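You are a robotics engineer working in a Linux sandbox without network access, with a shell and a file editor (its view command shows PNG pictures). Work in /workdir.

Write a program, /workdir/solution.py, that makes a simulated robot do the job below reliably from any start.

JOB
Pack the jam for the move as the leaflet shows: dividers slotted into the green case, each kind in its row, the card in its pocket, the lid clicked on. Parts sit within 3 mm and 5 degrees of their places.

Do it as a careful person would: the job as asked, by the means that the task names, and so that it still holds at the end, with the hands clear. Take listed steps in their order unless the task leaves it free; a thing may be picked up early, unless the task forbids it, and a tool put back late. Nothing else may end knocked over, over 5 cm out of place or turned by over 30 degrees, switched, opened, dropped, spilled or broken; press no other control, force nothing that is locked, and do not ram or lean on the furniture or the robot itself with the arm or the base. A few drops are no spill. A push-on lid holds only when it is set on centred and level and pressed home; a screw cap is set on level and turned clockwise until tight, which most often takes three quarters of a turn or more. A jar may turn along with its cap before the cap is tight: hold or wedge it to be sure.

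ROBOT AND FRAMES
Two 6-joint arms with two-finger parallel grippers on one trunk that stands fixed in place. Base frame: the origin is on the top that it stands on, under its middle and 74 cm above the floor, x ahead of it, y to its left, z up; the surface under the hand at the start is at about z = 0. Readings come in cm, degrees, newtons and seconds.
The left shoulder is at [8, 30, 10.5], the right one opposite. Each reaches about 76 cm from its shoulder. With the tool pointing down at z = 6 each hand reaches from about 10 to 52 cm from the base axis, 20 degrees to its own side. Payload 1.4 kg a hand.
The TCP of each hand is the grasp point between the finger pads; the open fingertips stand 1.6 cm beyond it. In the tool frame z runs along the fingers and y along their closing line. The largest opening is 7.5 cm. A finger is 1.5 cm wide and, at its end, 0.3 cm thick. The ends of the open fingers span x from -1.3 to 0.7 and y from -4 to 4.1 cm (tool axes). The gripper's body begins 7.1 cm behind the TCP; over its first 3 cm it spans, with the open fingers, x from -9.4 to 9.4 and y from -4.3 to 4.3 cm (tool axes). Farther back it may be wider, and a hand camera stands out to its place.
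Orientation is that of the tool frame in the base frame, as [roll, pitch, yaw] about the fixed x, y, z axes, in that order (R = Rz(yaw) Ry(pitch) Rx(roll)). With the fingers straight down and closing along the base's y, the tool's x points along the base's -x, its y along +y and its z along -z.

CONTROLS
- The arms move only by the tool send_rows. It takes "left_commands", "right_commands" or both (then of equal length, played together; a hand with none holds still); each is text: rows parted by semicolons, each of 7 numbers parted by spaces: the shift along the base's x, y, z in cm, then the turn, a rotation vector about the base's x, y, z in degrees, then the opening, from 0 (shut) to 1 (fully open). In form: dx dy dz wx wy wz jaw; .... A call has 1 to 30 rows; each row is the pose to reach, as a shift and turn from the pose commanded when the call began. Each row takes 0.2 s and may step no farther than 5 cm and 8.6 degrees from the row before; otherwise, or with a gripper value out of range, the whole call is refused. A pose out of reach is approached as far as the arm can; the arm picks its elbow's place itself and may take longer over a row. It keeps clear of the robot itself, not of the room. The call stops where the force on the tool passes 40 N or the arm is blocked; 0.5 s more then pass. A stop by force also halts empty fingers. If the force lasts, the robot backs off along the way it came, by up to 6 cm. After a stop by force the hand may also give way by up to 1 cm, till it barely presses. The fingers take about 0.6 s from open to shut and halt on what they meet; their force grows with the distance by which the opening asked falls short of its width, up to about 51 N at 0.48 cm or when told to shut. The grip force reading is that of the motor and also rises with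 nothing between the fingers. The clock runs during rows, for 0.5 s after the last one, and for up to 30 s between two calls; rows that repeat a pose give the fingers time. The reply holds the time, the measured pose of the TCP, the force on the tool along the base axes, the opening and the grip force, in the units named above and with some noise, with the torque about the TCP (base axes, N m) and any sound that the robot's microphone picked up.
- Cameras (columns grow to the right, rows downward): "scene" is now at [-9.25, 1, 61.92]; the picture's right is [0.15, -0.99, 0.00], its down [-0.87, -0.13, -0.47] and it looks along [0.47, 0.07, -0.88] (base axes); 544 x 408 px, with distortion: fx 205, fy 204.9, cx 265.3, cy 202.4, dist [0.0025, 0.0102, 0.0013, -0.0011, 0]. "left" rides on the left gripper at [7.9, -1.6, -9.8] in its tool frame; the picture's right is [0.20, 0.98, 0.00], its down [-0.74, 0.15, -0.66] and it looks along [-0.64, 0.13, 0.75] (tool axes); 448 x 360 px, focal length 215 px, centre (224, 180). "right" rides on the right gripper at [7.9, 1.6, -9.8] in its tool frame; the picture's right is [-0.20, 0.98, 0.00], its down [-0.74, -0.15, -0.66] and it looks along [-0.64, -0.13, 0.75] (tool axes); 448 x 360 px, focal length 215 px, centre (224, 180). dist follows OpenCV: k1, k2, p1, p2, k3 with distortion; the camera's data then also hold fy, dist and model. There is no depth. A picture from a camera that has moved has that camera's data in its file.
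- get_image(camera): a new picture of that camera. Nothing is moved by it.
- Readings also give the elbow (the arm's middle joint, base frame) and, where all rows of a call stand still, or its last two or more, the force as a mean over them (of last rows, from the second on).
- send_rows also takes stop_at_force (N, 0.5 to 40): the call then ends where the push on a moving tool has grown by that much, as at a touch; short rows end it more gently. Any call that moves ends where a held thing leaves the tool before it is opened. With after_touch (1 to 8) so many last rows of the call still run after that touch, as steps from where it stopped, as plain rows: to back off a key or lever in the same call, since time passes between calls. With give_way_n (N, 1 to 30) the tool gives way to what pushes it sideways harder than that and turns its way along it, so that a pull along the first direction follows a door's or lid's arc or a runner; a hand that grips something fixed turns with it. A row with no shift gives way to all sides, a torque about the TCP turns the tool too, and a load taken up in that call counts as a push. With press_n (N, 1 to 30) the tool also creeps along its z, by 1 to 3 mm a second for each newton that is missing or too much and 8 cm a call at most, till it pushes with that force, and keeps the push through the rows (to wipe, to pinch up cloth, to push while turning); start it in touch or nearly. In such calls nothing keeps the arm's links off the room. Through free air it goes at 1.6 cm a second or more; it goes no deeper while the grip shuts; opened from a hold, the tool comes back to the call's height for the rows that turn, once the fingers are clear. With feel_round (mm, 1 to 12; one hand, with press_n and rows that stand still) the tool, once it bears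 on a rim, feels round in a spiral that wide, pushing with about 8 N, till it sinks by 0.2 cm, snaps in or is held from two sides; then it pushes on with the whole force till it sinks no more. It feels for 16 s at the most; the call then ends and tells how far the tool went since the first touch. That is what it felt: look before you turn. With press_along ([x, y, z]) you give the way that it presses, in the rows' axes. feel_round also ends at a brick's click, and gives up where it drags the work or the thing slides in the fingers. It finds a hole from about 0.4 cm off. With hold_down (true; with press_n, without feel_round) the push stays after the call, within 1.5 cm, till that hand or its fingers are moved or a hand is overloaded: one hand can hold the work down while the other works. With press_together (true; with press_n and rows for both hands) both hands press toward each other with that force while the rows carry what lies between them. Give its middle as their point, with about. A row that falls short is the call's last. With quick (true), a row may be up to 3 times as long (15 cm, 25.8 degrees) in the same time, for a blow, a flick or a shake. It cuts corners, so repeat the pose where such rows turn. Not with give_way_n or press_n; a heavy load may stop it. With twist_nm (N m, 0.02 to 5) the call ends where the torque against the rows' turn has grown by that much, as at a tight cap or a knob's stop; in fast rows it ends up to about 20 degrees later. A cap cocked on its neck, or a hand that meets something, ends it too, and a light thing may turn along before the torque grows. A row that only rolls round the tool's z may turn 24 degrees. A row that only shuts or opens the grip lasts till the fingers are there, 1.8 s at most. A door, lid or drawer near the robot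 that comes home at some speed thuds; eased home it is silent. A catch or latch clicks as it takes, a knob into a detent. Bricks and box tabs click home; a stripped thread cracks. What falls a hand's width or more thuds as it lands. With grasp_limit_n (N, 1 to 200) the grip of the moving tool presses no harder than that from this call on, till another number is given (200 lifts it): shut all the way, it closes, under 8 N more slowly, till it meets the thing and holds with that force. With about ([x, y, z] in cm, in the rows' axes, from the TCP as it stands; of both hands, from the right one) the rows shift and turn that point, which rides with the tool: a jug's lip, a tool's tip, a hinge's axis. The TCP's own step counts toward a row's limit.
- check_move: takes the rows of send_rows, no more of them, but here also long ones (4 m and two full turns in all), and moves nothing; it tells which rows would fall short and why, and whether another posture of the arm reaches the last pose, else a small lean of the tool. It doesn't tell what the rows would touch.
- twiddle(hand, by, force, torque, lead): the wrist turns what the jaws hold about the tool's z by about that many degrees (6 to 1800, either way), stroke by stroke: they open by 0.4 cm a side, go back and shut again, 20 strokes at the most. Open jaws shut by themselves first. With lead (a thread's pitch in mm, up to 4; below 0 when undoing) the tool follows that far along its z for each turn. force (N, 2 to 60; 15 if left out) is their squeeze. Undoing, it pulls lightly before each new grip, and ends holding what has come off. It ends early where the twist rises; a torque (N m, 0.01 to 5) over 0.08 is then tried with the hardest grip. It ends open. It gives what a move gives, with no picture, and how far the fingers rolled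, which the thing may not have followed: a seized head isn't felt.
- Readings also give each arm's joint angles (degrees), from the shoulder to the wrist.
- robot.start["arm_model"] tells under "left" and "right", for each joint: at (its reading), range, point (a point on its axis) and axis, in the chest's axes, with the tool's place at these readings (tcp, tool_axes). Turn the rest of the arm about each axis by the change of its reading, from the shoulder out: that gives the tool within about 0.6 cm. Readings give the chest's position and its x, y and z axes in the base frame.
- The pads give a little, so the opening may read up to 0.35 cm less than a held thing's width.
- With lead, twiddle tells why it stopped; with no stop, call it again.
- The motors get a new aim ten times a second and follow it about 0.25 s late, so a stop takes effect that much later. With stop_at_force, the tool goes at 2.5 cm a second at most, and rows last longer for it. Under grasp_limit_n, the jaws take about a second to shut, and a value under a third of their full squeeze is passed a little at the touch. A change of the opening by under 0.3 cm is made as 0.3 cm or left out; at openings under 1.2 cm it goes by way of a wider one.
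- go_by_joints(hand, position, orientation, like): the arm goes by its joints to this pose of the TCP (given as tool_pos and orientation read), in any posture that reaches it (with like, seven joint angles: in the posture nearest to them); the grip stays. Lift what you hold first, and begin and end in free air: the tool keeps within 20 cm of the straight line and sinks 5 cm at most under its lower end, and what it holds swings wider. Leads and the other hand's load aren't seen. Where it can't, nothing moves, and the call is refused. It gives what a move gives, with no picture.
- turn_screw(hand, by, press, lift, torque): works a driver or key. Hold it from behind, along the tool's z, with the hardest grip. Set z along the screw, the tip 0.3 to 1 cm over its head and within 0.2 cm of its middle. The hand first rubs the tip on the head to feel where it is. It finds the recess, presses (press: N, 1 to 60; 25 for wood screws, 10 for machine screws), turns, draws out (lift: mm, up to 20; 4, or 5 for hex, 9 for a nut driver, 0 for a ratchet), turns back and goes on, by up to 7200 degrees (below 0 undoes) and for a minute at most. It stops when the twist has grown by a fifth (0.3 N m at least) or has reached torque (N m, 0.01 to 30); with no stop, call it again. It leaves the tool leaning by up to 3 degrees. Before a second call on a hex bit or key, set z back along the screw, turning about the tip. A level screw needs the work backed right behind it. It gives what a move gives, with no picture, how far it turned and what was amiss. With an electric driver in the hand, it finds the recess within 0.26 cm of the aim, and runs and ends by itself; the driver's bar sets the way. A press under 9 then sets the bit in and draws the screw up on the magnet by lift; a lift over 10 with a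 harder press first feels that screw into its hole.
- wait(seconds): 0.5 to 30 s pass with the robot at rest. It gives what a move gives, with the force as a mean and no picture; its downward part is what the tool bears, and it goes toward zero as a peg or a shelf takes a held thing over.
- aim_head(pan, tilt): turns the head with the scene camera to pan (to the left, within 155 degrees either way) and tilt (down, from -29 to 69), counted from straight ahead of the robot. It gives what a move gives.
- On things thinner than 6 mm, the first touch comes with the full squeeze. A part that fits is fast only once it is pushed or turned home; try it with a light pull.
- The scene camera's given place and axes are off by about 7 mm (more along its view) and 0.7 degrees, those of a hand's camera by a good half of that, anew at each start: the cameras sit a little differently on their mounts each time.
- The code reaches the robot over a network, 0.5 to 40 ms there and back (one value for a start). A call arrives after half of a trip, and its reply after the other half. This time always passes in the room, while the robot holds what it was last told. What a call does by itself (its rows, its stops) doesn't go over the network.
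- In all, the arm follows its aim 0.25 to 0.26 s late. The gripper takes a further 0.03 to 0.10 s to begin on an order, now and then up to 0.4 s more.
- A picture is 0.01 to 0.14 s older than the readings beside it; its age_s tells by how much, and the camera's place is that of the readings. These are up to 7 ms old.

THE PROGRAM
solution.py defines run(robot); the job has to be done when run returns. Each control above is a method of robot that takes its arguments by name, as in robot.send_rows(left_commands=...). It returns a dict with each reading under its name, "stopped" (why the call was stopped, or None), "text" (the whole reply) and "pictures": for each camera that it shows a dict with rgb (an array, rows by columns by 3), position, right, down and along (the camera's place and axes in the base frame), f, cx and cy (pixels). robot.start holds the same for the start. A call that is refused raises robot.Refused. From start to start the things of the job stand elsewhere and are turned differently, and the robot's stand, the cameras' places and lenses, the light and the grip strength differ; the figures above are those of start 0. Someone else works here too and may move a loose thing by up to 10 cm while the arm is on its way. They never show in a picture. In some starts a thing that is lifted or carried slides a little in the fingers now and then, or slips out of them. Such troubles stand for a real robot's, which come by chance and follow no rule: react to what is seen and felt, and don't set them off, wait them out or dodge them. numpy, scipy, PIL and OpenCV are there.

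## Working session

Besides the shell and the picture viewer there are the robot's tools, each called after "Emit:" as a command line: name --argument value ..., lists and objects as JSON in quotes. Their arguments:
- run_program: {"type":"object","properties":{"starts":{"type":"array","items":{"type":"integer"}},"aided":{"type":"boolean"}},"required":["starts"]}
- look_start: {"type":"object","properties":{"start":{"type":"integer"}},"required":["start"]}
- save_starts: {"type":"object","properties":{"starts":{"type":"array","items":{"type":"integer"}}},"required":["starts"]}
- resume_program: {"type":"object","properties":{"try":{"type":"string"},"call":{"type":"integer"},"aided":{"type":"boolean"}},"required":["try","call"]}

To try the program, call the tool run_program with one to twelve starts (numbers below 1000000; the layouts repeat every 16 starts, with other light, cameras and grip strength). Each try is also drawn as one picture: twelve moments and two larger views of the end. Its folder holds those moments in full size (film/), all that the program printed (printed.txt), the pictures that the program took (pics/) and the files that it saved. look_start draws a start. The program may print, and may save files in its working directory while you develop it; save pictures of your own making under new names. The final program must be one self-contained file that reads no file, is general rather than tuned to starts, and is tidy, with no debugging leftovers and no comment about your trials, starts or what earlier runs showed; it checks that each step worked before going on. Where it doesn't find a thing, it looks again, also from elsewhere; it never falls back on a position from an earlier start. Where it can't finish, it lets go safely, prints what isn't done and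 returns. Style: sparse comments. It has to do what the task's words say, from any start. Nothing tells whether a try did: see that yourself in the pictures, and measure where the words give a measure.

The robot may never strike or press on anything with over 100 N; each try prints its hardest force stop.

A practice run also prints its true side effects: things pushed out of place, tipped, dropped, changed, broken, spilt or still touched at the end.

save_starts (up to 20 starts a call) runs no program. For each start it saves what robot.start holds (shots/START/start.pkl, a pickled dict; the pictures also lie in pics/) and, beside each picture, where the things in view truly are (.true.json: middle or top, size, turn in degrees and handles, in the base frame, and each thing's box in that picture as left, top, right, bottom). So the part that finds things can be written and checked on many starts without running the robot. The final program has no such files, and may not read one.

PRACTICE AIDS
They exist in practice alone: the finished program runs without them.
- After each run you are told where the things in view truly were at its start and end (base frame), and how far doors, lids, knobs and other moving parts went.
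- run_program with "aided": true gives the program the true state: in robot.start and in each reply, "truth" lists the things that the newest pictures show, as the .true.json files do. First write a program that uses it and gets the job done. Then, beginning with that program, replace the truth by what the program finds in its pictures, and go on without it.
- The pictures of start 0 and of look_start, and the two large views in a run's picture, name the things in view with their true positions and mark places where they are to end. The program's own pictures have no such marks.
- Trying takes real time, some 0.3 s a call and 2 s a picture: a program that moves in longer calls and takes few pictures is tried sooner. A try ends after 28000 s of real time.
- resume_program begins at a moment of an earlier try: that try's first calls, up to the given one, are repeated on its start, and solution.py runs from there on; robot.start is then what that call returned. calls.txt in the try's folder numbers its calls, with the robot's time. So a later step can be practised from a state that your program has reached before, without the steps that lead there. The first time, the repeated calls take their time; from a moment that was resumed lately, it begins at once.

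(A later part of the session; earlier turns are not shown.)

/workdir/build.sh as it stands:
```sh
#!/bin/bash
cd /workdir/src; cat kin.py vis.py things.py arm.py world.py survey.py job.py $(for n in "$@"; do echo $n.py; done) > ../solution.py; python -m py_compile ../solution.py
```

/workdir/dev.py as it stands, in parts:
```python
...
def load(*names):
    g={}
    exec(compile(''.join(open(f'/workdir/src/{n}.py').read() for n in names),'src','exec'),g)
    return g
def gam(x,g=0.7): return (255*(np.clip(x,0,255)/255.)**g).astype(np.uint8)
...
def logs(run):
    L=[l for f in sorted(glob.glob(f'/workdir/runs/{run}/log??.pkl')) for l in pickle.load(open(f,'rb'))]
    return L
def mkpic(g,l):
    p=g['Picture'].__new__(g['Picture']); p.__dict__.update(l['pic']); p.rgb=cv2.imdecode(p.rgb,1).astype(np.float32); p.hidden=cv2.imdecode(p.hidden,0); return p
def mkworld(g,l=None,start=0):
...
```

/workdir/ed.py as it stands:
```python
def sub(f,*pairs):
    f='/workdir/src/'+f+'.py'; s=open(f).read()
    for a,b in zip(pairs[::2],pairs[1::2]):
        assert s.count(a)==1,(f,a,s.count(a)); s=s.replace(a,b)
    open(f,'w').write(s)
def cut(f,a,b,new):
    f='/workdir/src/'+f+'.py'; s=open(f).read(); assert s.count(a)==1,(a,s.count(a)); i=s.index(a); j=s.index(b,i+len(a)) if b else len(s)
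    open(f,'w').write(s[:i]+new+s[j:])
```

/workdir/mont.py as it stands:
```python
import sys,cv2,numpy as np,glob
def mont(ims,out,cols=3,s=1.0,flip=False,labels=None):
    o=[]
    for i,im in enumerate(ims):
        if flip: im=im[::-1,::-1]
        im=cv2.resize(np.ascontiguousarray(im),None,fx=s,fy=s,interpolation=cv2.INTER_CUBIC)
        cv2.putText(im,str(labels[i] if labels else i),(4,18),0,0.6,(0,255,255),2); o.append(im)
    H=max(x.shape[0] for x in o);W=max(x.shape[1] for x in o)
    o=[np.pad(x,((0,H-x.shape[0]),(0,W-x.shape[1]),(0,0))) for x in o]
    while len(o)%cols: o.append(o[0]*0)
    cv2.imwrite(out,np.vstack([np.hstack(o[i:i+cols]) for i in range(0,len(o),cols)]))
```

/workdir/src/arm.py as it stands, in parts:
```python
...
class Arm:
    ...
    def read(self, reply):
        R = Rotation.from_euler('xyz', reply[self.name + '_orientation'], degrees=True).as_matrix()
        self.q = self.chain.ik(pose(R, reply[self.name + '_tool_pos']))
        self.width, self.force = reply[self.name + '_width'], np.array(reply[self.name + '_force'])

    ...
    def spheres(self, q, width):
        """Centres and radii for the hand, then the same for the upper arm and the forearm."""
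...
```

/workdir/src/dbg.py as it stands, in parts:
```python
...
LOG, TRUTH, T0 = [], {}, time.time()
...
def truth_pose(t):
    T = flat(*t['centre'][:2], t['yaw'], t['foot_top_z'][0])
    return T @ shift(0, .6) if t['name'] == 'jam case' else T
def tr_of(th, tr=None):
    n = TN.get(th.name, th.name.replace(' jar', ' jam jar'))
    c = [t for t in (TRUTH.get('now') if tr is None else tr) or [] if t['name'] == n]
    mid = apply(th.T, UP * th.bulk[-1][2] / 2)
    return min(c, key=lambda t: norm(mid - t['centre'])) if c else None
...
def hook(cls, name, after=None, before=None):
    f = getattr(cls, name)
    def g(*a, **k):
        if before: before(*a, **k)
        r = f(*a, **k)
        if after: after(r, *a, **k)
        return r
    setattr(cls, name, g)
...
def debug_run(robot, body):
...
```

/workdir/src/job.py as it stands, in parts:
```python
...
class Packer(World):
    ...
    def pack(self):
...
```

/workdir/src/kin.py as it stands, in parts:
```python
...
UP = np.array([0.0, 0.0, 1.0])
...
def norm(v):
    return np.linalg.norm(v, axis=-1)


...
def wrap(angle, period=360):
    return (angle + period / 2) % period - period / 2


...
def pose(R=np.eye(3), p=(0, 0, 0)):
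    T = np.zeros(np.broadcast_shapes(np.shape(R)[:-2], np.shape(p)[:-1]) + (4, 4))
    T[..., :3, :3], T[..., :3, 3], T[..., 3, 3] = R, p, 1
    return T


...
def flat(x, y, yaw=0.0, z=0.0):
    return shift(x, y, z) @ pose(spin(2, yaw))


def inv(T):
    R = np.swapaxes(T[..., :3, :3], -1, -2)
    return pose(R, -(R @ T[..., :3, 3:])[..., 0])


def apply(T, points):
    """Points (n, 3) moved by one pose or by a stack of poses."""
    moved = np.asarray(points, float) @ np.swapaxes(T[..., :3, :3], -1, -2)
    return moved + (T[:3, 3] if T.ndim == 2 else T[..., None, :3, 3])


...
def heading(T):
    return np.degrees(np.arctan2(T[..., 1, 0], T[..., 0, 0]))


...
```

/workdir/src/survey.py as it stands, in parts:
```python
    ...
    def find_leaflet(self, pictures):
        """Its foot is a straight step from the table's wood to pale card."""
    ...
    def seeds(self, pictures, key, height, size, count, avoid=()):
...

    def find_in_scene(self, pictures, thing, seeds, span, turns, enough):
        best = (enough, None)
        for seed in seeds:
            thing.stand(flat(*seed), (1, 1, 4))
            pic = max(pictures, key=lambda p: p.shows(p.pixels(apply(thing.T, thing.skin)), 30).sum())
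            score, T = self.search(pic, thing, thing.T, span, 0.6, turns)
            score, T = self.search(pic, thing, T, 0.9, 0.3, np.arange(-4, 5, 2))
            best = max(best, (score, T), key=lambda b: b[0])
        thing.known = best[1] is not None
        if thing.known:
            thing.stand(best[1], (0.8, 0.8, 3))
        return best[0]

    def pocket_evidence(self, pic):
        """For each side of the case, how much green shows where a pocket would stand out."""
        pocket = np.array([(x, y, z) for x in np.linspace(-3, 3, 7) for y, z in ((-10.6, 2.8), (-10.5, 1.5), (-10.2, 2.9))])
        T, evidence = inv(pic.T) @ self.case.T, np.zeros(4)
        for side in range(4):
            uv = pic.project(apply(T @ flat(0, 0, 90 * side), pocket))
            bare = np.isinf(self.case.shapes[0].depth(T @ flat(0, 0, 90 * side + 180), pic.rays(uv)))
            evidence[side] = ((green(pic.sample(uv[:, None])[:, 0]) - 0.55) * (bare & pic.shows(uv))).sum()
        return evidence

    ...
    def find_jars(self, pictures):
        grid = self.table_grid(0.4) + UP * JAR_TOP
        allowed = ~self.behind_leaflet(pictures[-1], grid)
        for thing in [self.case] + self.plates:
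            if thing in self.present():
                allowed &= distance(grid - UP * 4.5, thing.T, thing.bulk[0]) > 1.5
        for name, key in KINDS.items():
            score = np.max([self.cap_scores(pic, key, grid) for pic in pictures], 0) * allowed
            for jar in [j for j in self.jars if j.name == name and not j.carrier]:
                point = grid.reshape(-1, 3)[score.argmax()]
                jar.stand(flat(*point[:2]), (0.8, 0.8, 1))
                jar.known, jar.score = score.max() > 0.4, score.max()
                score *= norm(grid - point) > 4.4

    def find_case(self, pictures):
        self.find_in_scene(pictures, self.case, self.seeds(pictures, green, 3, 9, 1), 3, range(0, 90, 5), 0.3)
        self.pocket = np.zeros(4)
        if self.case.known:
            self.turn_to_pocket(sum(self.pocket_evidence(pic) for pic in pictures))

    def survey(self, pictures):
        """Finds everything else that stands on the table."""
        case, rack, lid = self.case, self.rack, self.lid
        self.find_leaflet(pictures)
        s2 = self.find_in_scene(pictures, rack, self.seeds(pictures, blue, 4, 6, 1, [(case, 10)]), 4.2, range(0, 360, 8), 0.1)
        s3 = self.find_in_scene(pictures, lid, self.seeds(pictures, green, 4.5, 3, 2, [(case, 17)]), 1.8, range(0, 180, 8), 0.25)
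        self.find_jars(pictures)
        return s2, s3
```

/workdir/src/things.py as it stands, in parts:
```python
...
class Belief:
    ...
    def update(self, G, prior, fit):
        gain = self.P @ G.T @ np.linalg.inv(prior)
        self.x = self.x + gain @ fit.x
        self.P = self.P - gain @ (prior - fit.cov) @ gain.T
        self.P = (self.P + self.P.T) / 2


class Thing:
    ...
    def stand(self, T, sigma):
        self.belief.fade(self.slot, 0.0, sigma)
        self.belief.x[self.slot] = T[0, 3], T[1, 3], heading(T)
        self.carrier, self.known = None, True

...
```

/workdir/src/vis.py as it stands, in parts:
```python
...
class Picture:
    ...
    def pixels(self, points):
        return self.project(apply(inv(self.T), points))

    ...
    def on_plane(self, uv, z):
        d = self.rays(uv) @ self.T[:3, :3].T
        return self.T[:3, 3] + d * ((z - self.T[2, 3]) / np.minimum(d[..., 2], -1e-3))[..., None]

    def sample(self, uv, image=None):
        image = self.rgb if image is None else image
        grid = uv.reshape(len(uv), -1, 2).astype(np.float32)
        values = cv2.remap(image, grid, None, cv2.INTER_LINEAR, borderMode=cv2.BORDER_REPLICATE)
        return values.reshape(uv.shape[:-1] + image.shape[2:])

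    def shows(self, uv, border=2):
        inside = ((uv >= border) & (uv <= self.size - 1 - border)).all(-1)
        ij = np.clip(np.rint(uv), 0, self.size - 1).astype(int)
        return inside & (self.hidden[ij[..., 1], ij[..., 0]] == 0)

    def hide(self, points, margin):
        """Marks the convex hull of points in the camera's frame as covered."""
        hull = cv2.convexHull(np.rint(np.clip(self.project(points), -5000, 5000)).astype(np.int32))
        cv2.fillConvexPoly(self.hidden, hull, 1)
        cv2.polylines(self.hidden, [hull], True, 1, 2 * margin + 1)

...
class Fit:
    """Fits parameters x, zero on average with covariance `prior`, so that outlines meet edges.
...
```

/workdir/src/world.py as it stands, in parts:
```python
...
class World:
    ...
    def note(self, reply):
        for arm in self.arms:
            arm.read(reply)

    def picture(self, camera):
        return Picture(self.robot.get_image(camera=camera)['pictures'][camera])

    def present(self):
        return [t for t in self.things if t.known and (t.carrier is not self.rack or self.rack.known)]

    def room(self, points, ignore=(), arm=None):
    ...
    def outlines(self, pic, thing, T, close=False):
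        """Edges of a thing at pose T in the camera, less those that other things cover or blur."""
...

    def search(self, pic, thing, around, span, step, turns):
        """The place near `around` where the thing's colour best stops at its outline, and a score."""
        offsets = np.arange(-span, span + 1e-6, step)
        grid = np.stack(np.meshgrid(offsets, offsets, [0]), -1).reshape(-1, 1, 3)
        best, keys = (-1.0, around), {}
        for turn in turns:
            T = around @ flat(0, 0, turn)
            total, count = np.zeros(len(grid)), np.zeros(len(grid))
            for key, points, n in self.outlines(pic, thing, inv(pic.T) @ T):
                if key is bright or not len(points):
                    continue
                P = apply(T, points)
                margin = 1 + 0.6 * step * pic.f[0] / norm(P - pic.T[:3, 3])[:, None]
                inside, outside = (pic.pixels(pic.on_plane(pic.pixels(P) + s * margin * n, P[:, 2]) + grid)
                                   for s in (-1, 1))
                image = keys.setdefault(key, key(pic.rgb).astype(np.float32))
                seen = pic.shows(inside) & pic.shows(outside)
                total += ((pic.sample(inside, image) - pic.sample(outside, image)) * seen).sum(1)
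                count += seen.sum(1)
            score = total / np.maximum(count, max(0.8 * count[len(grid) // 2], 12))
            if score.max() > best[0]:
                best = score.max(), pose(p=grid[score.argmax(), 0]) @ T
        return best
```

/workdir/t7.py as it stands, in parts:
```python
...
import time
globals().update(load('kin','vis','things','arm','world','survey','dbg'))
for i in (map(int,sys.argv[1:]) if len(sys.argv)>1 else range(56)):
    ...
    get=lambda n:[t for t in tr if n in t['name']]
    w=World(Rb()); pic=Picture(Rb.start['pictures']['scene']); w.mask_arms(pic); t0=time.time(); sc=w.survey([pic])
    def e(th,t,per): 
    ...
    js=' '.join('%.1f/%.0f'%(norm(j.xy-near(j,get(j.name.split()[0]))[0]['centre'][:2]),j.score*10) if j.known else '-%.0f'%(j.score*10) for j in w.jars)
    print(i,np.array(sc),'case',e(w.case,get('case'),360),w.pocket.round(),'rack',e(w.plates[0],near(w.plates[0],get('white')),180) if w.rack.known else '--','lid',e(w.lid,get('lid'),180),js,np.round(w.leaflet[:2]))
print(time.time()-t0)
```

View /workdir/v/a.png

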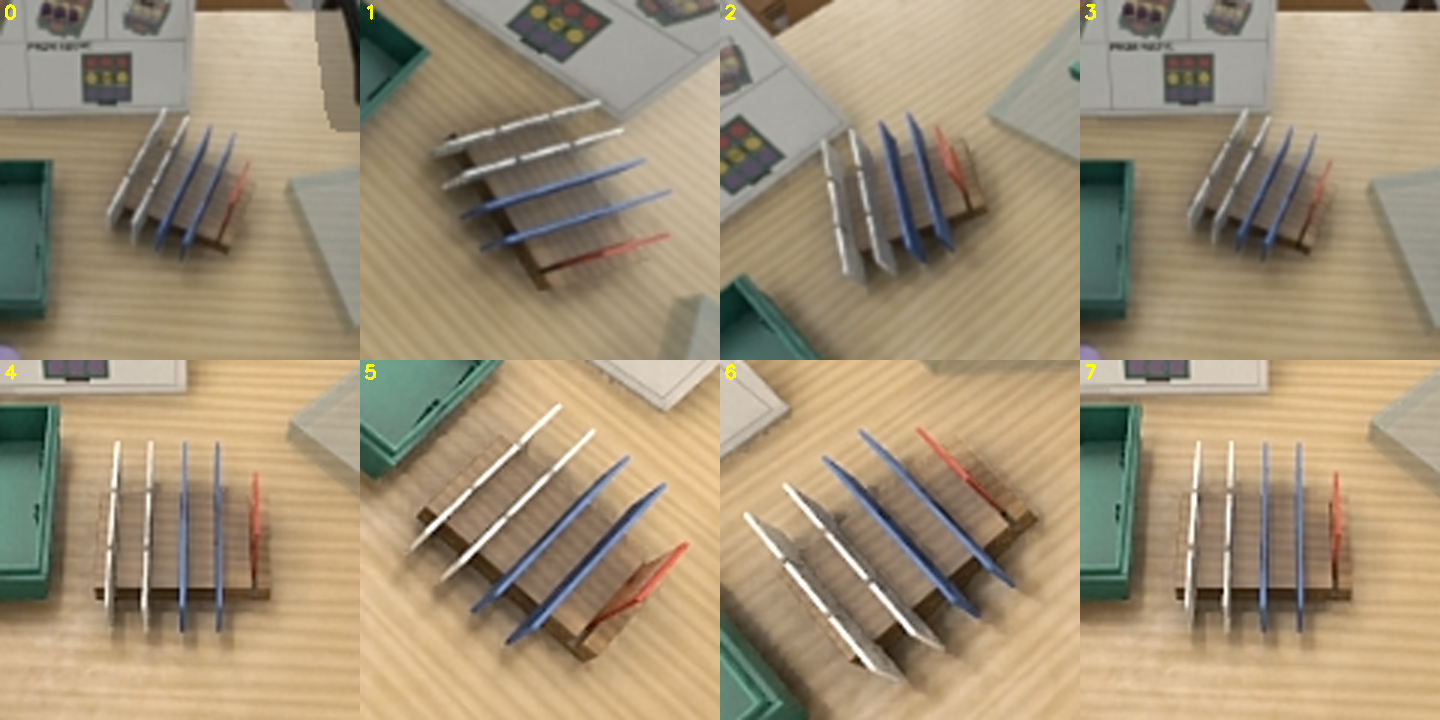

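```bash
cd /workdir; python - <<'E'
from ed import *
cut('world',"    def search(self",None,'''    def search(self, pic, thing, around, span, step, turns):
        """The place near `around` where the thing's colour best stops at its outline, and a score."""
        offsets = np.arange(-span, span + 1e-6, step)
        grid = np.stack(np.meshgrid(offsets, offsets, [0]), -1).reshape(-1, 1, 3)
        margin = int(np.ceil(0.6 * step * pic.f[0] / norm(around[:3, 3] + 4 * UP - pic.T[:3, 3])))
        disc = cv2.getStructuringElement(cv2.MORPH_ELLIPSE, (2 * margin + 1,) * 2)
        best, images = (-1.0, around), {}
        for turn in turns:
            T = around @ flat(0, 0, turn)
            total, count = np.zeros(len(grid)), np.zeros(len(grid))
            for key, points, n in self.outlines(pic, thing, inv(pic.T) @ T):
                if key is bright or not len(points):
                    continue
                if key not in images:
                    image = cv2.GaussianBlur(key(pic.rgb).astype(np.float32), (0, 0), 0.3 * margin)
                    images[key] = cv2.dilate(image, disc), image
                P = apply(T, points)
                edge = pic.pixels(P + grid)
                outside = pic.pixels(pic.on_plane(pic.pixels(P) + (margin + 1.5) * n, P[:, 2]) + grid)
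                seen = pic.shows(edge) & pic.shows(outside)
                total += ((pic.sample(edge, images[key][0]) - pic.sample(outside, images[key][1])) * seen).sum(1)
                count += seen.sum(1)
            score = total / np.maximum(count, max(0.8 * count[len(grid) // 2], 12))
            if score.max() > best[0]:
                best = score.max(), pose(p=grid[score.argmax(), 0]) @ T
        return best
''')
sub('survey',
'''        for arm in self.arms:
            hand, radii, links, thickness = arm.spheres(arm.q, arm.width)
            pieces = [([arm.chain.base + UP * 3, links[0]], thickness), (links[:5], thickness),
                      (links[5:], thickness), ([links[-1], hand[radii.argmax()]], thickness), (hand, 2)]
            for centres, radius in pieces:
                points = apply(inv(pic.T), (np.array(centres)[:, None] + cube * radius).reshape(-1, 3))
                if points[:, 2].min() > 3:
                    pic.hide(points, 1)
''','''        pieces = [([UP * 2], 6), ([UP * 2, UP * 40], 3)]
        for arm in self.arms:
            hand, radii, links, thickness = arm.spheres(arm.q, arm.width)
            pieces += [([arm.chain.base + UP * 3, links[0]], thickness), (links[:5], thickness),
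                       (links[5:], thickness), ([links[-1], hand[radii.argmax()]], thickness), (hand, 2)]
        for centres, radius in pieces:
            points = apply(inv(pic.T), (np.array(centres)[:, None] + cube * radius).reshape(-1, 3))
            if points[:, 2].min() > 3:
                pic.hide(points, 1)
''',
"self.seeds(pictures, blue, 4, 6, 1, [(case, 10)])","self.seeds(pictures, blue, 4, 6, 2, [(case, 10)])")
E
python - <<'E'
s=open('/workdir/t7.py').read()
s=s.replace("'survey','dbg'","'survey','job','dbg'").replace("sc=w.survey([pic])","w.find_leaflet([pic]); w.find_case([pic]); sc=w.survey([pic])").replace(",js,np.round(w.leaflet[:2]))",")")
open('/workdir/t7.py','w').write(s)
E
timeout 550 python t7.py $(seq 0 31)
```

```text
0 [0.45 0.62] case 0.7,   2 [ 6. -7.  0.  2.] rack 4.7,   1 lid 0.8,   1
1 [0.56 0.25] case 0.1,   0 [  1.  -4.   0. -12.] rack 0.2,  -2 lid   --  
2 [0.78 0.68] case 1.0,   1 [  1.   0. -12.  -8.] rack 3.9,  14 lid 0.8,   1
3 [0.52 0.25] case 2.0,   0 [  0. -12.   0. -12.] rack 1.3,  -0 lid   --  
4 [0.14 0.65] case 0.9,  -1 [  5.   1.   0. -12.] rack 49.5,  86 lid 0.5,   2
5 [0.15 0.61] case 1.4,   2 [ 8.  3.  2. -9.] rack 49.8, -78 lid 0.5,   0
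6 [0.54 0.25] case 1.0, -89 [  0.  -1.   0. -12.] rack 1.0,   0 lid   --  
7 [0.69 0.54] case 1.2,   2 [  6.   3.   0. -12.] rack 4.2,   9 lid 1.2,  -3
8 [0.61 0.25] case 0.1,  -1 [  4.  -6.   0. -12.] rack 0.7,  -1 lid   --  
9 [0.48 0.83] case 1.0,   1 [  3.  -4. -12.   0.] rack 1.1,   1 lid 1.7,   1
10 [0.56 0.87] case 0.8,   0 [  0. -12.   0. -11.] rack 0.6,  -2 lid 0.2,   4
11 [0.7  0.29] case 0.9,   1 [  4. -10.   0. -12.] rack 0.4,   1 lid 27.3, -77
12 [0.56 0.93] case 0.9,  -1 [  6.   0. -12.   0.] rack 0.5,  -3 lid 1.2,  -7
13 [0.51 0.74] case 1.2, -92 [  0.  -6.   0. -12.] rack 1.4,   0 lid 4.0, -42
14 [0.52 0.91] case 2.1,  -1 [  3. -12.   0. -12.] rack 1.0,  -2 lid 2.5,   0
15 [0.45 0.9 ] case 1.4,-180 [  0.  -8.  -0. -12.] rack 1.2,  -1 lid 0.4,  -2
16 [0.53 0.84] case 0.7,   0 [  6. -11.   0.  -3.] rack 0.4,   1 lid 0.3,   1
17 [0.52 0.25] case 1.7,-180 [  0. -12.  -6.  -4.] rack 0.6,   0 lid   --  
18 [0.48 0.44] case 2.1,   2 [  3.   0. -12.  -8.] rack 1.6,   6 lid 3.8, -87
19 [0.66 0.25] case 0.4,   1 [  0. -11.  -0.  -1.] rack 2.0,   0 lid   --  
20 [0.15 0.56] case 2.4,   1 [  6.   3.   0. -12.] rack 50.4,  86 lid 2.5,   0
21 [0.66 0.43] case 1.4,   1 [ 9.  3. -2. -9.] rack 7.1,   8 lid 3.0,   0
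22 [0.56 0.25] case 1.5,   1 [ 4.  0. -9.  0.] rack 0.8,  -2 lid   --  
23 [0.58 0.59] case 2.4, 179 [  0. -12.  -1.  -4.] rack 4.3,   7 lid 2.8,  -1
24 [0.6  0.25] case 0.3,   1 [  6. -12.   0. -12.] rack 1.4,   1 lid   --  
25 [0.43 0.75] case 1.7,  -3 [  3.  -8. -12.   0.] rack 1.0,  -1 lid 0.9,   1
26 [0.47 0.8 ] case 1.1,   0 [  0. -12.   0. -12.] rack 1.2,   0 lid 1.5,   2
27 [0.76 0.29] case 1.1,   1 [  4.  -9.   0. -12.] rack 1.4,   1 lid 28.9,  11
28 [0.53 0.79] case 1.6,  -1 [  8.   0. -12.   0.] rack 1.5,   1 lid 1.7,  -1
29 [0.63 0.25] case 1.7, -94 [  0.  -2.   0. -11.] rack 0.4,  -2 lid   --  
30 [0.43 0.87] case 0.7,  -1 [  4. -12.   0. -11.] rack 1.4,   0 lid 1.4,   0
31 [0.66 0.66] case 0.6,   0 [  6. -12.   0.  -1.] rack 0.4,  -1 lid 1.3,   2
4.03894829750061
```

```bash
cd /workdir; python - <<'E'
from ed import *
cut('survey',"    def find_in_scene(self","    def pocket_evidence",'''    def find_in_scene(self, pictures, thing, seeds, span, turns, enough):
        best = (enough, None)
        for seed in seeds:
            thing.stand(flat(*seed), (1, 1, 4))
            views = [p.pixels(apply(thing.T, thing.skin)) for p in pictures]
            pic = pictures[np.argmax([p.shows(uv, 30).sum() - norm(uv - p.centre).mean() / 300
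                                      for p, uv in zip(pictures, views)])]
            T = self.search(pic, thing, thing.T, span, 0.6, turns)[1]
            score, T = self.search(pic, thing, T, 0.9, 0.3, np.arange(-6, 7, 2))

            def place(y):
                return inv(pic.T) @ T @ flat(*y)

            fit = Fit(pic, lambda y, _: self.outlines(pic, thing, place(y)), place, np.diag([0.3, 0.3, 16]), (3, 2))
            best = max(best, (score, T @ flat(*fit.x)), key=lambda b: b[0])
        thing.known = best[1] is not None
        if thing.known:
            thing.stand(best[1], (0.6, 0.6, 2))
        return best[0]

''')
sub('survey',"4.2, range(0, 360, 8), 0.1)","4.2, range(0, 360, 8), 0.3)","range(0, 180, 8), 0.25)","range(0, 180, 8), 0.45)","score.max() > 0.4,","score.max() > 0.65,")
E
cat > src/ex6.py <<'E'
def report(r, w, pictures):
    tr = [t for l in LOG if l['tag'] == 'scene' for t in l['truth'] or []]
    out = ''
    for th in [w.case, w.lid, w.plates[0]] + w.jars:
        t = tr_of(th, tr)
        if t: out += ' %.1f/%s' % (norm(truth_pose(t)[:2, 3] - th.xy), '%.0f' % wrap(t['yaw'] - heading(th.T), 360 if th is w.case else 180) if 'jar' not in th.name else '%.2f' % th.score) if th.known else ' --'
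    print('SURVEY', np.array(r), w.pocket.round(), out)
def body(w):
    hook(World, 'survey', report)
    w.pack()
def run(robot): debug_run(robot, body)
E
./build.sh dbg ex6
```

```text
(no output)
```

Emit:
run_program --starts '[12,0]' --aided true

```text
start 12: the program ran to its end; ended at 258 s after 207 calls; force stops 0; side effects: jam card is still touched; picture: runs/012_start12/film.png
truly, at the start (base frame, cm): jam case middle [30.8, -1.0, 2.6], turned -1.0 degrees; white divider middle [23.4, -15.0, 3.0], turned 175.0 degrees; blue divider middle [22.9, -20.9, 3.0], turned 175.0 degrees; white divider middle [23.2, -17.9, 3.0], turned 175.0 degrees; blue divider middle [22.6, -23.9, 3.0], turned 175.0 degrees; fragile card middle [22.3, -26.9, 4.2], turned 175.0 degrees; cherry jam jar middle [29.4, 21.0, 3.4], turned 129.0 degrees; cherry jam jar middle [18.3, 18.6, 3.4], turned -166.0 degrees; cherry jam jar middle [34.5, 29.4, 3.4], turned -64.0 degrees; peach jam jar middle [43.7, 29.7, 3.4], turned -126.0 degrees; peach jam jar middle [19.9, 26.3, 3.4], turned 78.0 degrees; peach jam jar middle [33.5, 38.4, 3.4], turned -8.0 degrees; fig jam jar middle [24.5, 48.6, 3.4], turned 90.0 degrees; fig jam jar middle [37.3, 48.9, 3.4], turned -77.0 degrees; clear lid middle [42.5, -41.5, 2.8], turned -13.0 degrees; slotted block middle [22.9, -20.9, 1.1], turned -95.0 degrees
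truly, at the end (base frame, cm): jam case middle [30.8, -1.0, 2.6], turned -1.0 degrees; white divider middle [30.9, 2.5, 2.6], turned 179.0 degrees; blue divider middle [33.7, -0.4, 2.6], turned -91.0 degrees; white divider middle [30.7, -3.4, 2.6], turned 179.0 degrees; blue divider middle [27.9, -0.4, 2.6], turned -91.0 degrees; fragile card middle [30.5, -10.7, 6.6], turned 179.0 degrees; cherry jam jar middle [29.4, 21.0, 3.4], turned 129.0 degrees; cherry jam jar middle [18.3, 18.6, 3.4], turned -166.0 degrees; cherry jam jar middle [34.5, 29.4, 3.4], turned -64.0 degrees; peach jam jar middle [43.7, 29.7, 3.4], turned -126.0 degrees; peach jam jar middle [19.9, 26.3, 3.4], turned 78.0 degrees; peach jam jar middle [33.5, 38.4, 3.4], turned -8.0 degrees; fig jam jar middle [24.5, 48.6, 3.4], turned 90.0 degrees; fig jam jar middle [19.0, 37.9, 3.4], turned 179.0 degrees; fig jam jar middle [37.3, 48.9, 3.4], turned -77.0 degrees; clear lid middle [38.8, -49.4, 2.8], turned -13.0 degrees
2 -0.15  0.05  0.01] [ 0.01 -0.01  0.02] 0.81/113
  181 refit blue divider [ 0.   -0.   -0.02 -0.01 -0.03  0.  ] 0.96/44 z 0.89 | true [-3.01 -0.05  3.1 ] err [-0.08 -0.04  0.01] yaw 0.1 tilt 0.0/0.3
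  settle 0.06
  184 see case [ 0.   -0.02  0.02 -0.11 -0.13 -0.02] [-0.01  0.01 -0.  ] 0.83/114
  184 refit blue divider [ 0.02 -0.   -0.02  0.   -0.02 -0.  ] 0.97/33 z 0.40 | true [-2.91 -0.05  2.6 ] err [ 0.03 -0.08  0.  ] yaw -0.1 tilt 0.0/0.3
PLAN 0.9 right card (np.int64(0), np.int64(4)) t=235/324
  189 see rack [ 0.01  0.01  0.01  0.03 -0.13  0.  ] [-0.01 -0.   -0.01] 0.66/42
  191 see rack [ 0.01  0.02  0.01  0.13 -0.14  0.06] [-0.01 -0.02 -0.05] 0.67/43
  settle 0.17
  193 see rack [ 0.01 -0.01  0.01 -0.04 -0.04 -0.02] [0.01 0.02 0.01] 0.72/47
  settle 0.08
  196 refit card [ 0.07 -0.    0.01 -0.04 -0.03 -0.02] 0.91/41 z 3.12 | true [ -7.95 -26.64   6.5 ] err [-0.09  0.02 -0.02] yaw -0.1 tilt 0.0/0.1
 PUT 197 width 0.19
  199 see case [-0.01  0.04  0.01  0.14 -0.1   0.1 ] [-0.01 -0.02 -0.13] 0.73/90
  199 refit card [-0.01 -0.   -0.01 -0.03  0.02 -0.01] 0.87/39 z 8.27 | true [  0.06 -10.    11.8 ] err [-0.17  0.06  0.13] yaw 0.1 tilt 1.0/0.8
  settle 0.08
  202 see case [ 0.02 -0.01 -0.   -0.02 -0.06 -0.03] [-0.01  0.02 -0.01] 0.77/62
  202 refit card [ 0.01 -0.01  0.   -0.05 -0.02 -0.03] 0.89/40 z 3.55 | true [ -0.13 -10.2    7.  ] err [-0.17  0.03  0.05] yaw -0.1 tilt 0.0/0.3
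  settle 0.05
  205 see case [ 0.01  0.01 -0.    0.02 -0.05 -0.01] [-0.01  0.01 -0.02] 0.77/64
  205 refit card [ 0.   -0.01 -0.   -0.05 -0.02 -0.02] 0.91/41 z 3.57 | true [ -0.23 -10.31   7.1 ] err [-0.24 -0.03  0.13] yaw -0.0 tilt 0.0/0.1
  settle 0.04
  207 see case [ 0.02 -0.02  0.   -0.11 -0.17 -0.08] [-0.03  0.04  0.01] 0.92/67
  207 refit card [-0.   -0.01  0.   -0.06 -0.   -0.02] 0.91/41 z 3.14 | true [ -0.13 -10.3    6.6 ] err [-0.19 -0.11  0.06] yaw -0.1 tilt 1.0/1.4
Traceback (most recent call last):
  File "solution.py", line 1422, in debug_run
    try: body(w)
         ~~~~^^^
  File "solution.py", line 1438, in body
    w.pack()
    ~~~~~~^^
  File "solution.py", line 1355, in pack
    thing, site = self.bring(things, sites)
                  ~~~~~~~~~~^^^^^^^^^^^^^^^
  File "solution.py", line 1319, in bring
    self.put(arm, site)
    ~~~~~~~~^^^^^^^^^^^
  File "solution.py", line 1405, in g
    r = f(*a, **k)
  File "solution.py", line 1287, in put
    raise Trouble('the %s does not go in' % thing.name)
<run_path>.Trouble: the card does not go in

END t=258/360

start 0: the program ran to its end; ended at 461 s after 372 calls; force stops 0; side effects: none; picture: runs/012_start0/film.png
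truly, at the start (base frame, cm): jam case middle [27.1, 15.1, 2.6], turned -90.0 degrees; white divider middle [36.7, -4.5, 3.0], turned 155.0 degrees; blue divider middle [34.2, -9.9, 3.0], turned 155.0 degrees; white divider middle [35.4, -7.2, 3.0], turned 155.0 degrees; blue divider middle [32.9, -12.7, 3.0], turned 155.0 degrees; fragile card middle [31.6, -15.4, 4.2], turned 155.0 degrees; cherry jam jar middle [24.1, 32.4, 3.4], turned -98.0 degrees; cherry jam jar middle [43.3, 37.4, 3.4], turned 53.0 degrees; peach jam jar middle [34.2, 34.0, 3.4], turned -115.0 degrees; peach jam jar middle [14.2, 47.1, 3.4], turned -55.0 degrees; peach jam jar middle [34.7, 46.8, 3.4], turned -75.0 degrees; fig jam jar middle [0.3, 18.0, 3.4], turned -115.0 degrees; fig jam jar middle [25.7, 54.9, 3.4], turned 25.0 degrees; fig jam jar middle [10.9, 9.5, 3.4], turned -38.0 degrees; clear lid middle [27.7, -33.6, 2.8], turned -169.0 degrees; slotted block middle [34.2, -9.9, 1.1], turned -115.0 degrees
truly, at the end (base frame, cm): jam case middle [27.1, 15.1, 2.6], turned -90.0 degrees; white divider middle [30.6, 15.1, 2.6], turned 90.0 degrees; blue divider middle [27.7, 12.2, 2.6], turned -180.0 degrees; white divider middle [24.7, 15.1, 2.6], turned 90.0 degrees; blue divider middle [27.6, 18.0, 2.6], turned -180.0 degrees; fragile card middle [17.5, 15.0, 3.8], turned -90.0 degrees; cherry jam jar middle [33.8, 9.1, 3.8], turned -174.0 degrees; cherry jam jar middle [33.8, 21.0, 3.8], turned 108.0 degrees; cherry jam jar middle [33.8, 15.0, 3.8], turned 7.0 degrees; peach jam jar middle [27.9, 15.1, 3.8], turned -161.0 degrees; peach jam jar middle [14.9, 54.5, 3.4], turned -45.0 degrees; peach jam jar middle [27.9, 9.1, 3.8], turned -151.0 degrees; fig jam jar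 middle [0.3, 18.0, 3.4], turned -115.0 degrees; fig jam jar middle [25.7, 54.9, 3.4], turned 25.0 degrees; fig jam jar middle [10.9, 9.5, 3.4], turned -38.0 degrees; clear lid middle [27.7, -33.6, 2.8], turned -169.0 degrees
-0.  ] 0.88/60
  settle 0.10
  351 refit peach jar [ 0.01  0.01  0.12  0.   -0.23  0.  ] 0.73/33 z 2.67 | true [-31.3   6.9   6.1] err [-0.04  0.1   0.03] yaw 0.0 tilt 1.0/0.8
 PUT 352 width 4.37
  354 see case [-0.01 -0.   -0.01  0.03  0.11  0.04] [ 0.   -0.01 -0.04] 0.89/64
  354 refit peach jar [ 0.03 -0.01  0.03  0.   -0.07  0.  ] 0.64/29 z 7.97 | true [ 6.1  0.1 11.2] err [ 0.19  0.16 -0.17] yaw 0.0 tilt 1.0/0.4
  settle 0.15
  356 see case [ 0.01  0.    0.    0.03 -0.05  0.03] [-0.01 -0.01 -0.03] 0.84/48
  356 refit peach jar [-0.01  0.    0.05  0.   -0.1   0.  ] 0.69/31 z 5.60 | true [6.  0.2 8.9] err [ 0.18  0.16 -0.1 ] yaw 0.0 tilt 1.0/0.5
  settle 0.05
  360 see case [-0.01 -0.   -0.01 -0.01  0.07  0.02] [ 0.01 -0.   -0.02] 0.93/54
  360 refit peach jar [-0.03  0.    0.06  0.01 -0.15  0.  ] 0.60/27 z 5.74 | true [6.1 0.1 9. ] err [ 0.2   0.07 -0.14] yaw 0.0 tilt 1.0/0.2
  settle 0.05
  362 see case [ 0.   -0.    0.   -0.04 -0.03  0.  ] [ 0. -0. -0.] 0.89/51
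  362 refit peach jar [ 0.02 -0.    0.03 -0.   -0.08  0.  ] 0.62/28 z 4.04 | true [6.1 0.1 7.3] err [ 0.18  0.12 -0.14] yaw 0.0 tilt 1.0/0.1
  364 see case [-0.01 -0.01  0.01 -0.05 -0.04 -0.01] [0.02 0.01 0.02] 0.84/48
  364 refit peach jar [-0.02  0.01  0.04  0.   -0.11  0.  ] 0.61/27 z 0.88 | true [6.  0.2 4.1] err [ 0.11  0.16 -0.18] yaw 0.0 tilt 1.0/0.1
  settle 0.06
  367 see case [ 0.   -0.01  0.01 -0.03 -0.09 -0.02] [0.01 0.   0.02] 0.88/51
  367 refit peach jar [-0.01  0.01  0.03  0.   -0.09  0.  ] 0.60/27 z 0.58 | true [6.  0.2 3.8] err [ 0.13  0.14 -0.18] yaw 0.0 tilt 1.0/0.4
PLAN 0.9 left peach jar (np.int64(5), np.int64(5)) t=455/590
  372 see peach jar [ 0.    0.    0.    0.01 -0.    0.  ] [ 0.01 -0.13  0.  ] 0.08/5
  372 see peach jar [-0.   -0.02 -0.01 -0.07  0.02 -0.02] [-0.2   2.17 -0.01] 0.33/21
Traceback (most recent call last):
  File "solution.py", line 1422, in debug_run
    try: body(w)
         ~~~~^^^
  File "solution.py", line 1438, in body
    w.pack()
    ~~~~~~^^
  File "solution.py", line 1355, in pack
    thing, site = self.bring(things, sites)
                  ~~~~~~~~~~^^^^^^^^^^^^^^^
  File "solution.py", line 1317, in bring
    self.approach(arm, thing, turn, grip)
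    ~~~~~~~~~~~~~^^^^^^^^^^^^^^^^^^^^^^^^
  File "solution.py", line 1223, in approach
    pic = self.follow_up(arm, base, 1.5)
  File "solution.py", line 1189, in follow_up
    raise Lost('the %s is not where it was' % thing.name)
<run_path>.Lost: the peach jar is not where it was

END t=461/595
```

```bash
cd /workdir; grep -E "refit|PLAN|SURVEY|PUT|HEARD|STOP" runs/012_start0/printed.txt | cut -c1-170 | awk 'NR<75'
```

```text
SURVEY [0.54 0.61] [ 42. -49. -11.  -9.]  0.4/1 0.4/1 0.7/1 0.7/1.00 0.6/0.99 0.7/0.99 0.8/0.99 1.0/0.99 0.9/0.96 0.6/1.00 0.1/1.00 0.3/0.99
PLAN 1.7 left white divider (np.int64(0), np.int64(5)) t=86/79
  73 refit white divider [-0.05  0.   -0.   -0.    0.02 -0.03] 0.90/61 z 2.94 | true [19.5  9.   5.2] err [ 0.07 -0.15  0.06] yaw -0.2 tilt 0.0/0.1
 PUT 74 width 0.21
  76 refit white divider [-0.01  0.   -0.    0.01 -0.05 -0.01] 1.00/68 z 7.95 | true [ 0.1  3.  10.2] err [-0.04  0.01  0.05] yaw 0.1 tilt 0.0/0.3
  79 refit white divider [-0.02  0.01 -0.    0.   -0.09 -0.01] 1.00/68 z 5.67 | true [0.  2.9 7.9] err [-0.    0.04  0.03] yaw 0.2 tilt 0.0/0.4
  84 refit white divider [-0.01  0.   -0.    0.02 -0.04 -0.01] 1.00/68 z 5.79 | true [0. 3. 8.] err [-0.04 -0.01  0.01] yaw -0.1 tilt 0.0/0.2
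  87 refit white divider [-0.02  0.01 -0.    0.02 -0.03  0.  ] 1.00/64 z 4.04 | true [-0.1  3.   6.2] err [-0.06  0.03 -0.04] yaw -0.1 tilt 0.0/0.3
  89 refit white divider [ 0.01  0.   -0.    0.02 -0.03  0.01] 1.00/53 z 0.80 | true [0.  2.9 3. ] err [-0.04 -0.03  0.  ] yaw -0.0 tilt 0.0/0.5
  92 refit white divider [ 0.    0.   -0.    0.02 -0.02 -0.  ] 1.00/44 z 0.40 | true [-0.1  3.   2.6] err [-0.07 -0.01  0.  ] yaw -0.1 tilt 0.0/0.4
PLAN 1.7 left white divider (np.int64(0), np.int64(5)) t=135/151
  105 refit white divider [ 0.02 -0.   -0.01 -0.    0.02 -0.02] 0.94/64 z 3.00 | true [22.2  7.8  5.2] err [-0.04  0.06  0.  ] yaw -0.1 tilt 0.0/0.3
 PUT 106 width 0.21
  108 refit white divider [-0.04  0.01  0.01 -0.01 -0.11  0.  ] 0.99/67 z 7.92 | true [ 0.  -2.9 10.1] err [-0.05  0.05 -0.02] yaw 0.2 tilt 0.0/0.4
  111 refit white divider [-0.03  0.01  0.01 -0.   -0.09 -0.  ] 0.99/67 z 5.68 | true [ 0.  -3.   7.9] err [-0.    0.04  0.02] yaw 0.4 tilt 1.0/0.5
  114 refit white divider [-0.03  0.01  0.01 -0.   -0.08 -0.01] 1.00/68 z 5.78 | true [ 0. -3.  8.] err [ 0.01 -0.04  0.02] yaw 0.2 tilt 0.0/0.1
  116 refit white divider [-0.03  0.01  0.    0.01 -0.04 -0.  ] 0.98/62 z 3.99 | true [ 0.  -3.   6.2] err [-0.   -0.01  0.01] yaw -0.0 tilt 0.0/0.1
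  118 refit white divider [-0.    0.01  0.    0.02 -0.02  0.  ] 1.00/51 z 0.81 | true [-0.1 -2.9  3. ] err [-0.08  0.03 -0.01] yaw -0.1 tilt 0.0/0.3
  120 refit white divider [ 0.    0.01  0.    0.01 -0.   -0.01] 1.00/35 z 0.38 | true [-0.1 -2.9  2.6] err [-0.08  0.02  0.02] yaw -0.0 tilt 0.0/0.1
PLAN 2.1 left blue divider (np.int64(0), np.int64(5)) t=165/200
  132 refit blue divider [ 0.04  0.01 -0.02  0.03 -0.05 -0.04] 0.97/64 z 3.03 | true [24.9  6.5  5.2] err [-0.11  0.08 -0.03] yaw -0.3 tilt 0.0/0.2
 PUT 133 width 0.21
  135 refit blue divider [-0.    0.   -0.03  0.04 -0.13  0.02] 0.78/52 z 7.88 | true [ 2.9  0.1 10.1] err [ 0.01 -0.04  0.02] yaw -0.3 tilt 0.0/0.2
  138 refit blue divider [-0.    0.   -0.04  0.06 -0.17  0.02] 0.78/52 z 5.59 | true [ 2.9 -0.1  7.8] err [ 0.04 -0.08  0.01] yaw -0.4 tilt 1.0/0.5
  142 refit blue divider [-0.    0.   -0.03  0.06 -0.09  0.02] 0.76/51 z 5.82 | true [ 3. -0.  8.] err [ 0.03 -0.01 -0.02] yaw 0.0 tilt 0.0/0.1
  144 refit blue divider [-0.    0.   -0.04  0.07 -0.12  0.02] 0.77/46 z 4.04 | true [ 3.  -0.1  6.2] err [ 0.1  -0.05 -0.04] yaw 0.1 tilt 0.0/0.0
  146 refit blue divider [ 0.    0.   -0.04  0.06 -0.06  0.  ] 0.85/34 z 0.85 | true [ 3.  -0.   3.1] err [0.06 0.   0.05] yaw -0.2 tilt 0.0/0.2
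  149 refit blue divider [ 0.   -0.   -0.02  0.   -0.02  0.  ] 0.96/27 z 0.41 | true [ 3.  -0.   2.6] err [ 0.08 -0.08 -0.01] yaw -0.2 tilt 0.0/0.4
PLAN 2.6 left blue divider (np.int64(0), np.int64(6)) t=196/256
  162 refit blue divider [ 0.05  0.01 -0.    0.02 -0.01 -0.03] 0.87/58 z 3.05 | true [27.6  5.2  5.3] err [-0.03  0.03  0.05] yaw 0.1 tilt 0.0/0.3
 PUT 163 width 0.21
  165 refit blue divider [ 0.01  0.01 -0.03  0.06 -0.12  0.  ] 0.78/52 z 8.05 | true [-2.8 -0.1 10.3] err [ 0.08 -0.08  0.05] yaw 0.3 tilt 0.0/0.4
  168 refit blue divider [ 0.01  0.01 -0.03  0.05 -0.11  0.  ] 0.78/52 z 5.62 | true [-2.9 -0.1  7.8] err [ 0.03 -0.03 -0.02] yaw 0.2 tilt 0.0/0.2
  170 refit blue divider [ 0.01  0.   -0.03  0.04 -0.1  -0.01] 0.78/52 z 5.76 | true [-2.9 -0.1  8. ] err [ 0.07 -0.08  0.04] yaw -0.1 tilt 0.0/0.0
  172 refit blue divider [ 0.    0.01 -0.04  0.07 -0.07  0.  ] 0.76/45 z 3.94 | true [-2.9 -0.   6.2] err [ 0.09 -0.03  0.06] yaw 0.0 tilt 0.0/0.1
  174 refit blue divider [ 0.    0.01 -0.03  0.05 -0.05 -0.  ] 0.84/32 z 0.77 | true [-2.9 -0.1  3. ] err [ 0.01 -0.09  0.03] yaw -0.1 tilt 0.0/0.1
  176 refit blue divider [ 0.    0.   -0.03  0.04 -0.06  0.  ] 0.86/32 z 0.44 | true [-2.9 -0.1  2.6] err [ 0.06 -0.1  -0.04] yaw 0.0 tilt 0.0/0.1
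PLAN 1.5 right card (np.int64(0), np.int64(6)) t=224/299
  189 refit card [ 0.01 -0.01  0.02 -0.02 -0.07 -0.01] 0.96/45 z 2.89 | true [30.4  3.8  6.4] err [-0.1  -0.03  0.11] yaw 0.0 tilt 0.0/0.4
 PUT 190 width 0.21
  193 refit card [-0.01 -0.01  0.01  0.01 -0.08  0.03] 0.91/43 z 8.26 | true [  0.5 -10.5  11.6] err [ 0.29 -0.04 -0.06] yaw 0.5 tilt 1.0/0.7
  196 refit card [ 0.02 -0.02  0.02 -0.04 -0.08  0.01] 0.96/45 z 3.38 | true [  0.3 -10.4   6.8] err [ 0.22 -0.03  0.02] yaw 0.7 tilt 0.0/0.5
  201 refit card [-0.02 -0.01  0.    0.02 -0.08  0.01] 0.91/43 z 3.72 | true [  0.2 -10.2   7.1] err [ 0.16  0.08 -0.02] yaw 0.1 tilt 1.0/0.2
  205 refit card [-0.04 -0.   -0.    0.01 -0.02  0.01] 0.90/19 z 1.61 | true [  0.1 -10.3   5. ] err [ 0.16  0.   -0.01] yaw 0.1 tilt 0.0/0.3
  207 refit card [-0.04 -0.   -0.01  0.01 -0.02  0.  ] 0.88/15 z 0.77 | true [  0.1 -10.3   4.2] err [ 0.13 -0.02  0.03] yaw 0.7 tilt 1.0/0.1
  209 refit card [-0.03 -0.   -0.01  0.01 -0.02  0.  ] 0.88/14 z 0.38 | true [  0.1 -10.2   3.9] err [0.15 0.03 0.12] yaw 0.2 tilt 1.0/0.3
PLAN 0.7 left cherry jar (np.int64(3), np.int64(5)) t=266/368
  224 refit cherry jar [-0.   -0.01  0.05  0.   -0.14  0.  ] 0.84/37 z 2.96 | true [-26.3  -4.1   6.3] err [-0.08  0.11 -0.06] yaw 0.0 tilt 1.0/0.8
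 PUT 225 width 4.37
  227 refit cherry jar [ 0.03  0.01 -0.    0.    0.11 -0.  ] 0.84/37 z 7.73 | true [-5.7  6.  11. ] err [ 0.08  0.15 -0.13] yaw 0.0 tilt 1.0/0.8
  229 refit cherry jar [ 0.07  0.01 -0.02 -0.    0.1   0.  ] 0.89/40 z 5.55 | true [-6.   6.   8.8] err [ 0.02  0.17 -0.15] yaw 0.0 tilt 1.0/0.7
  234 refit cherry jar [ 0.06  0.01 -0.01  0.    0.11 -0.  ] 0.84/38 z 5.80 | true [-5.9  6.   9.1] err [-0.    0.18 -0.1 ] yaw 0.0 tilt 1.0/0.1
  237 refit cherry jar [ 0.08  0.   -0.04 -0.01  0.21  0.  ] 0.87/40 z 3.96 | true [-5.8  6.   7.2] err [ 0.07  0.13 -0.16] yaw 0.0 tilt 1.0/0.0
  239 refit cherry jar [ 0.07  0.01 -0.04 -0.01  0.22  0.  ] 0.80/36 z 0.83 | true [-5.8  6.1  4.1] err [ 0.09  0.14 -0.13] yaw 0.0 tilt 1.0/0.2
  242 refit cherry jar [ 0.08  0.01 -0.05 -0.    0.25  0.  ] 0.84/38 z 0.56 | true [-5.9  6.1  3.8] err [-0.03  0.17 -0.16] yaw 0.0 tilt 1.0/0.6
PLAN 0.8 left cherry jar (np.int64(2), np.int64(5)) t=310/416
  255 refit cherry jar [-0.   -0.02  0.02  0.   -0.15  0.  ] 0.89/40 z 2.82 | true [-17.3  -3.7   6.2] err [-0.08  0.36 -0.02] yaw 0.0 tilt 0.0/0.3
 PUT 256 width 4.37
  258 refit cherry jar [ 0.03  0.01  0.01  0.01  0.02 -0.  ] 0.82/37 z 7.63 | true [ 6.2  5.9 10.9] err [ 0.16  0.18 -0.13] yaw 0.0 tilt 1.0/0.9
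  262 refit cherry jar [ 0.06  0.   -0.03 -0.    0.13  0.  ] 0.87/39 z 5.69 | true [6.  6.  8.9] err [ 0.19  0.17 -0.19] yaw 0.0 tilt 1.0/0.4
  267 refit cherry jar [ 0.02 -0.01 -0.02  0.    0.04  0.  ] 0.80/35 z 5.87 | true [6.  6.  9.1] err [ 0.15  0.15 -0.17] yaw 0.0 tilt 1.0/0.2
  272 refit cherry jar [ 0.02  0.01  0.01  0.    0.02 -0.  ] 0.80/36 z 3.93 | true [6.1 6.1 7.1] err [ 0.2   0.26 -0.23] yaw 0.0 tilt 1.0/0.1
  274 refit cherry jar [ 0.06  0.01 -0.03 -0.    0.15  0.  ] 0.91/41 z 0.82 | true [6. 6. 4.] err [ 0.18  0.17 -0.22] yaw 0.0 tilt 1.0/0.3
  278 refit cherry jar [ 0.08  0.01 -0.03 -0.    0.17  0.  ] 0.87/39 z 0.60 | true [6.  6.  3.8] err [ 0.16  0.09 -0.2 ] yaw 0.0 tilt 1.0/0.2
PLAN 0.9 left cherry jar (np.int64(0), np.int64(5)) t=355/472
  291 refit cherry jar [ 0.13  0.01 -0.03 -0.01  0.27  0.  ] 0.91/41 z 2.66 | true [-22.3  15.3   6. ] err [ 0.02  0.29 -0.06] yaw 0.0 tilt 1.0/0.9
 PUT 292 width 4.37
  294 refit cherry jar [-0.02 -0.01 -0.01 -0.01 -0.07 -0.  ] 0.80/36 z 7.85 | true [ 0.4  5.9 11.2] err [ 0.11  0.12 -0.05] yaw 0.0 tilt 0.0/0.6
  298 refit cherry jar [-0.02 -0.    0.01 -0.01 -0.08  0.  ] 0.80/37 z 5.67 | true [0.1 5.9 9. ] err [ 0.15  0.06 -0.07] yaw 0.0 tilt 1.0/0.5
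  302 refit cherry jar [-0.06 -0.01  0.03 -0.01 -0.16  0.  ] 0.87/39 z 5.80 | true [0.1 5.9 9.1] err [ 0.13  0.02 -0.1 ] yaw 0.0 tilt 0.0/0.1
  304 refit cherry jar [ 0.01  0.   -0.01 -0.01  0.03  0.  ] 0.85/39 z 4.13 | true [0.  5.9 7.4] err [ 0.04  0.05 -0.13] yaw 0.0 tilt 1.0/0.2
  306 refit cherry jar [ 0.01 -0.   -0.   -0.01  0.01  0.  ] 0.78/36 z 0.84 | true [0.1 5.9 4.1] err [ 0.12  0.   -0.14] yaw 0.0 tilt 0.0/0.3
  310 refit cherry jar [ 0.02 -0.01 -0.01 -0.01 -0.    0.  ] 0.80/37 z 0.52 | true [0.1 6.  3.8] err [ 0.06  0.05 -0.12] yaw 0.0 tilt 1.0/0.4
PLAN 0.7 left peach jar (np.int64(1), np.int64(5)) t=392/513
```

```bash
cd /workdir; python - <<'E'
from dev import *
g=load('kin','vis','things','arm','world','survey','job'); globals().update(g)
C=[]
for r in('012_start12','012_start0','011_start9'):
    for l in logs(r):
        if l['tag']=='scene': continue
        w=mkworld(g,l); p=mkpic(g,l); P=apply(w.case.T,[[0,-10,3.0],[-3.6,-10,3],[3.6,-10,3]]); uv=p.pixels(P)
        if p.shows(uv,15).all() and l['n']>25: C.append((norm(P[0]-p.T[:3,3]),r,l['n'],p,uv[0],w))
C.sort(key=lambda c:c[0]); print([(round(c[0]),c[1],c[2]) for c in C])
ims=[];lab=[];last=[]
for d,r,n,p,uv,w in C:
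    if any(r==a and norm(p.T[:3,3]-b)<3 for a,b in last): continue
    last.append((r,p.T[:3,3])); u,v=uv.astype(int)
    ims.append(np.pad(gam(p.rgb[:,:,::-1],.6),((80,80),(80,80),(0,0)))[v:v+160,u:u+160]); lab.append(f'{r} {n}')
mont(ims[:8],'v/a.png',4,2.4,labels=lab)
E
```

```text
[(16, '012_start0', 120), (16, '012_start0', 118), (17, '012_start12', 122), (17, '012_start12', 118), (18, '012_start0', 196), (18, '012_start0', 116), (18, '012_start0', 201), (18, '012_start12', 207), (19, '012_start12', 202), (19, '012_start12', 205), (20, '012_start12', 116), (20, '012_start0', 111), (20, '012_start0', 114), (21, '012_start12', 88), (21, '012_start0', 87), (21, '012_start12', 97), (21, '012_start12', 107), (21, '012_start12', 84), (21, '011_start9', 30), (21, '012_start12', 112), (21, '012_start0', 42), (21, '012_start12', 48), (21, '012_start0', 31), (21, '012_start0', 108), (22, '012_start12', 70), (22, '011_start9', 26), (22, '012_start0', 79), (22, '012_start0', 84), (22, '012_start12', 131), (22, '012_start0', 193), (22, '012_start12', 101), (22, '012_start12', 95), (23, '012_start12', 82), (23, '012_start12', 199), (23, '012_start12', 104), (23, '012_start0', 48), (23, '012_start12', 50), (23, '012_start12', 129), (23, '012_start12', 135), (24, '012_start0', 76), (24, '012_start0', 35), (24, '012_start12', 63), (24, '012_start12', 77), (24, '012_start12', 80), (24, '012_start12', 35), (24, '012_start12', 93), (25, '012_start12', 159), (25, '012_start12', 165), (25, '012_start12', 73), (25, '012_start12', 127), (26, '012_start12', 157), (28, '012_start12', 189), (29, '011_start9', 43), (29, '011_start9', 49)]
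```

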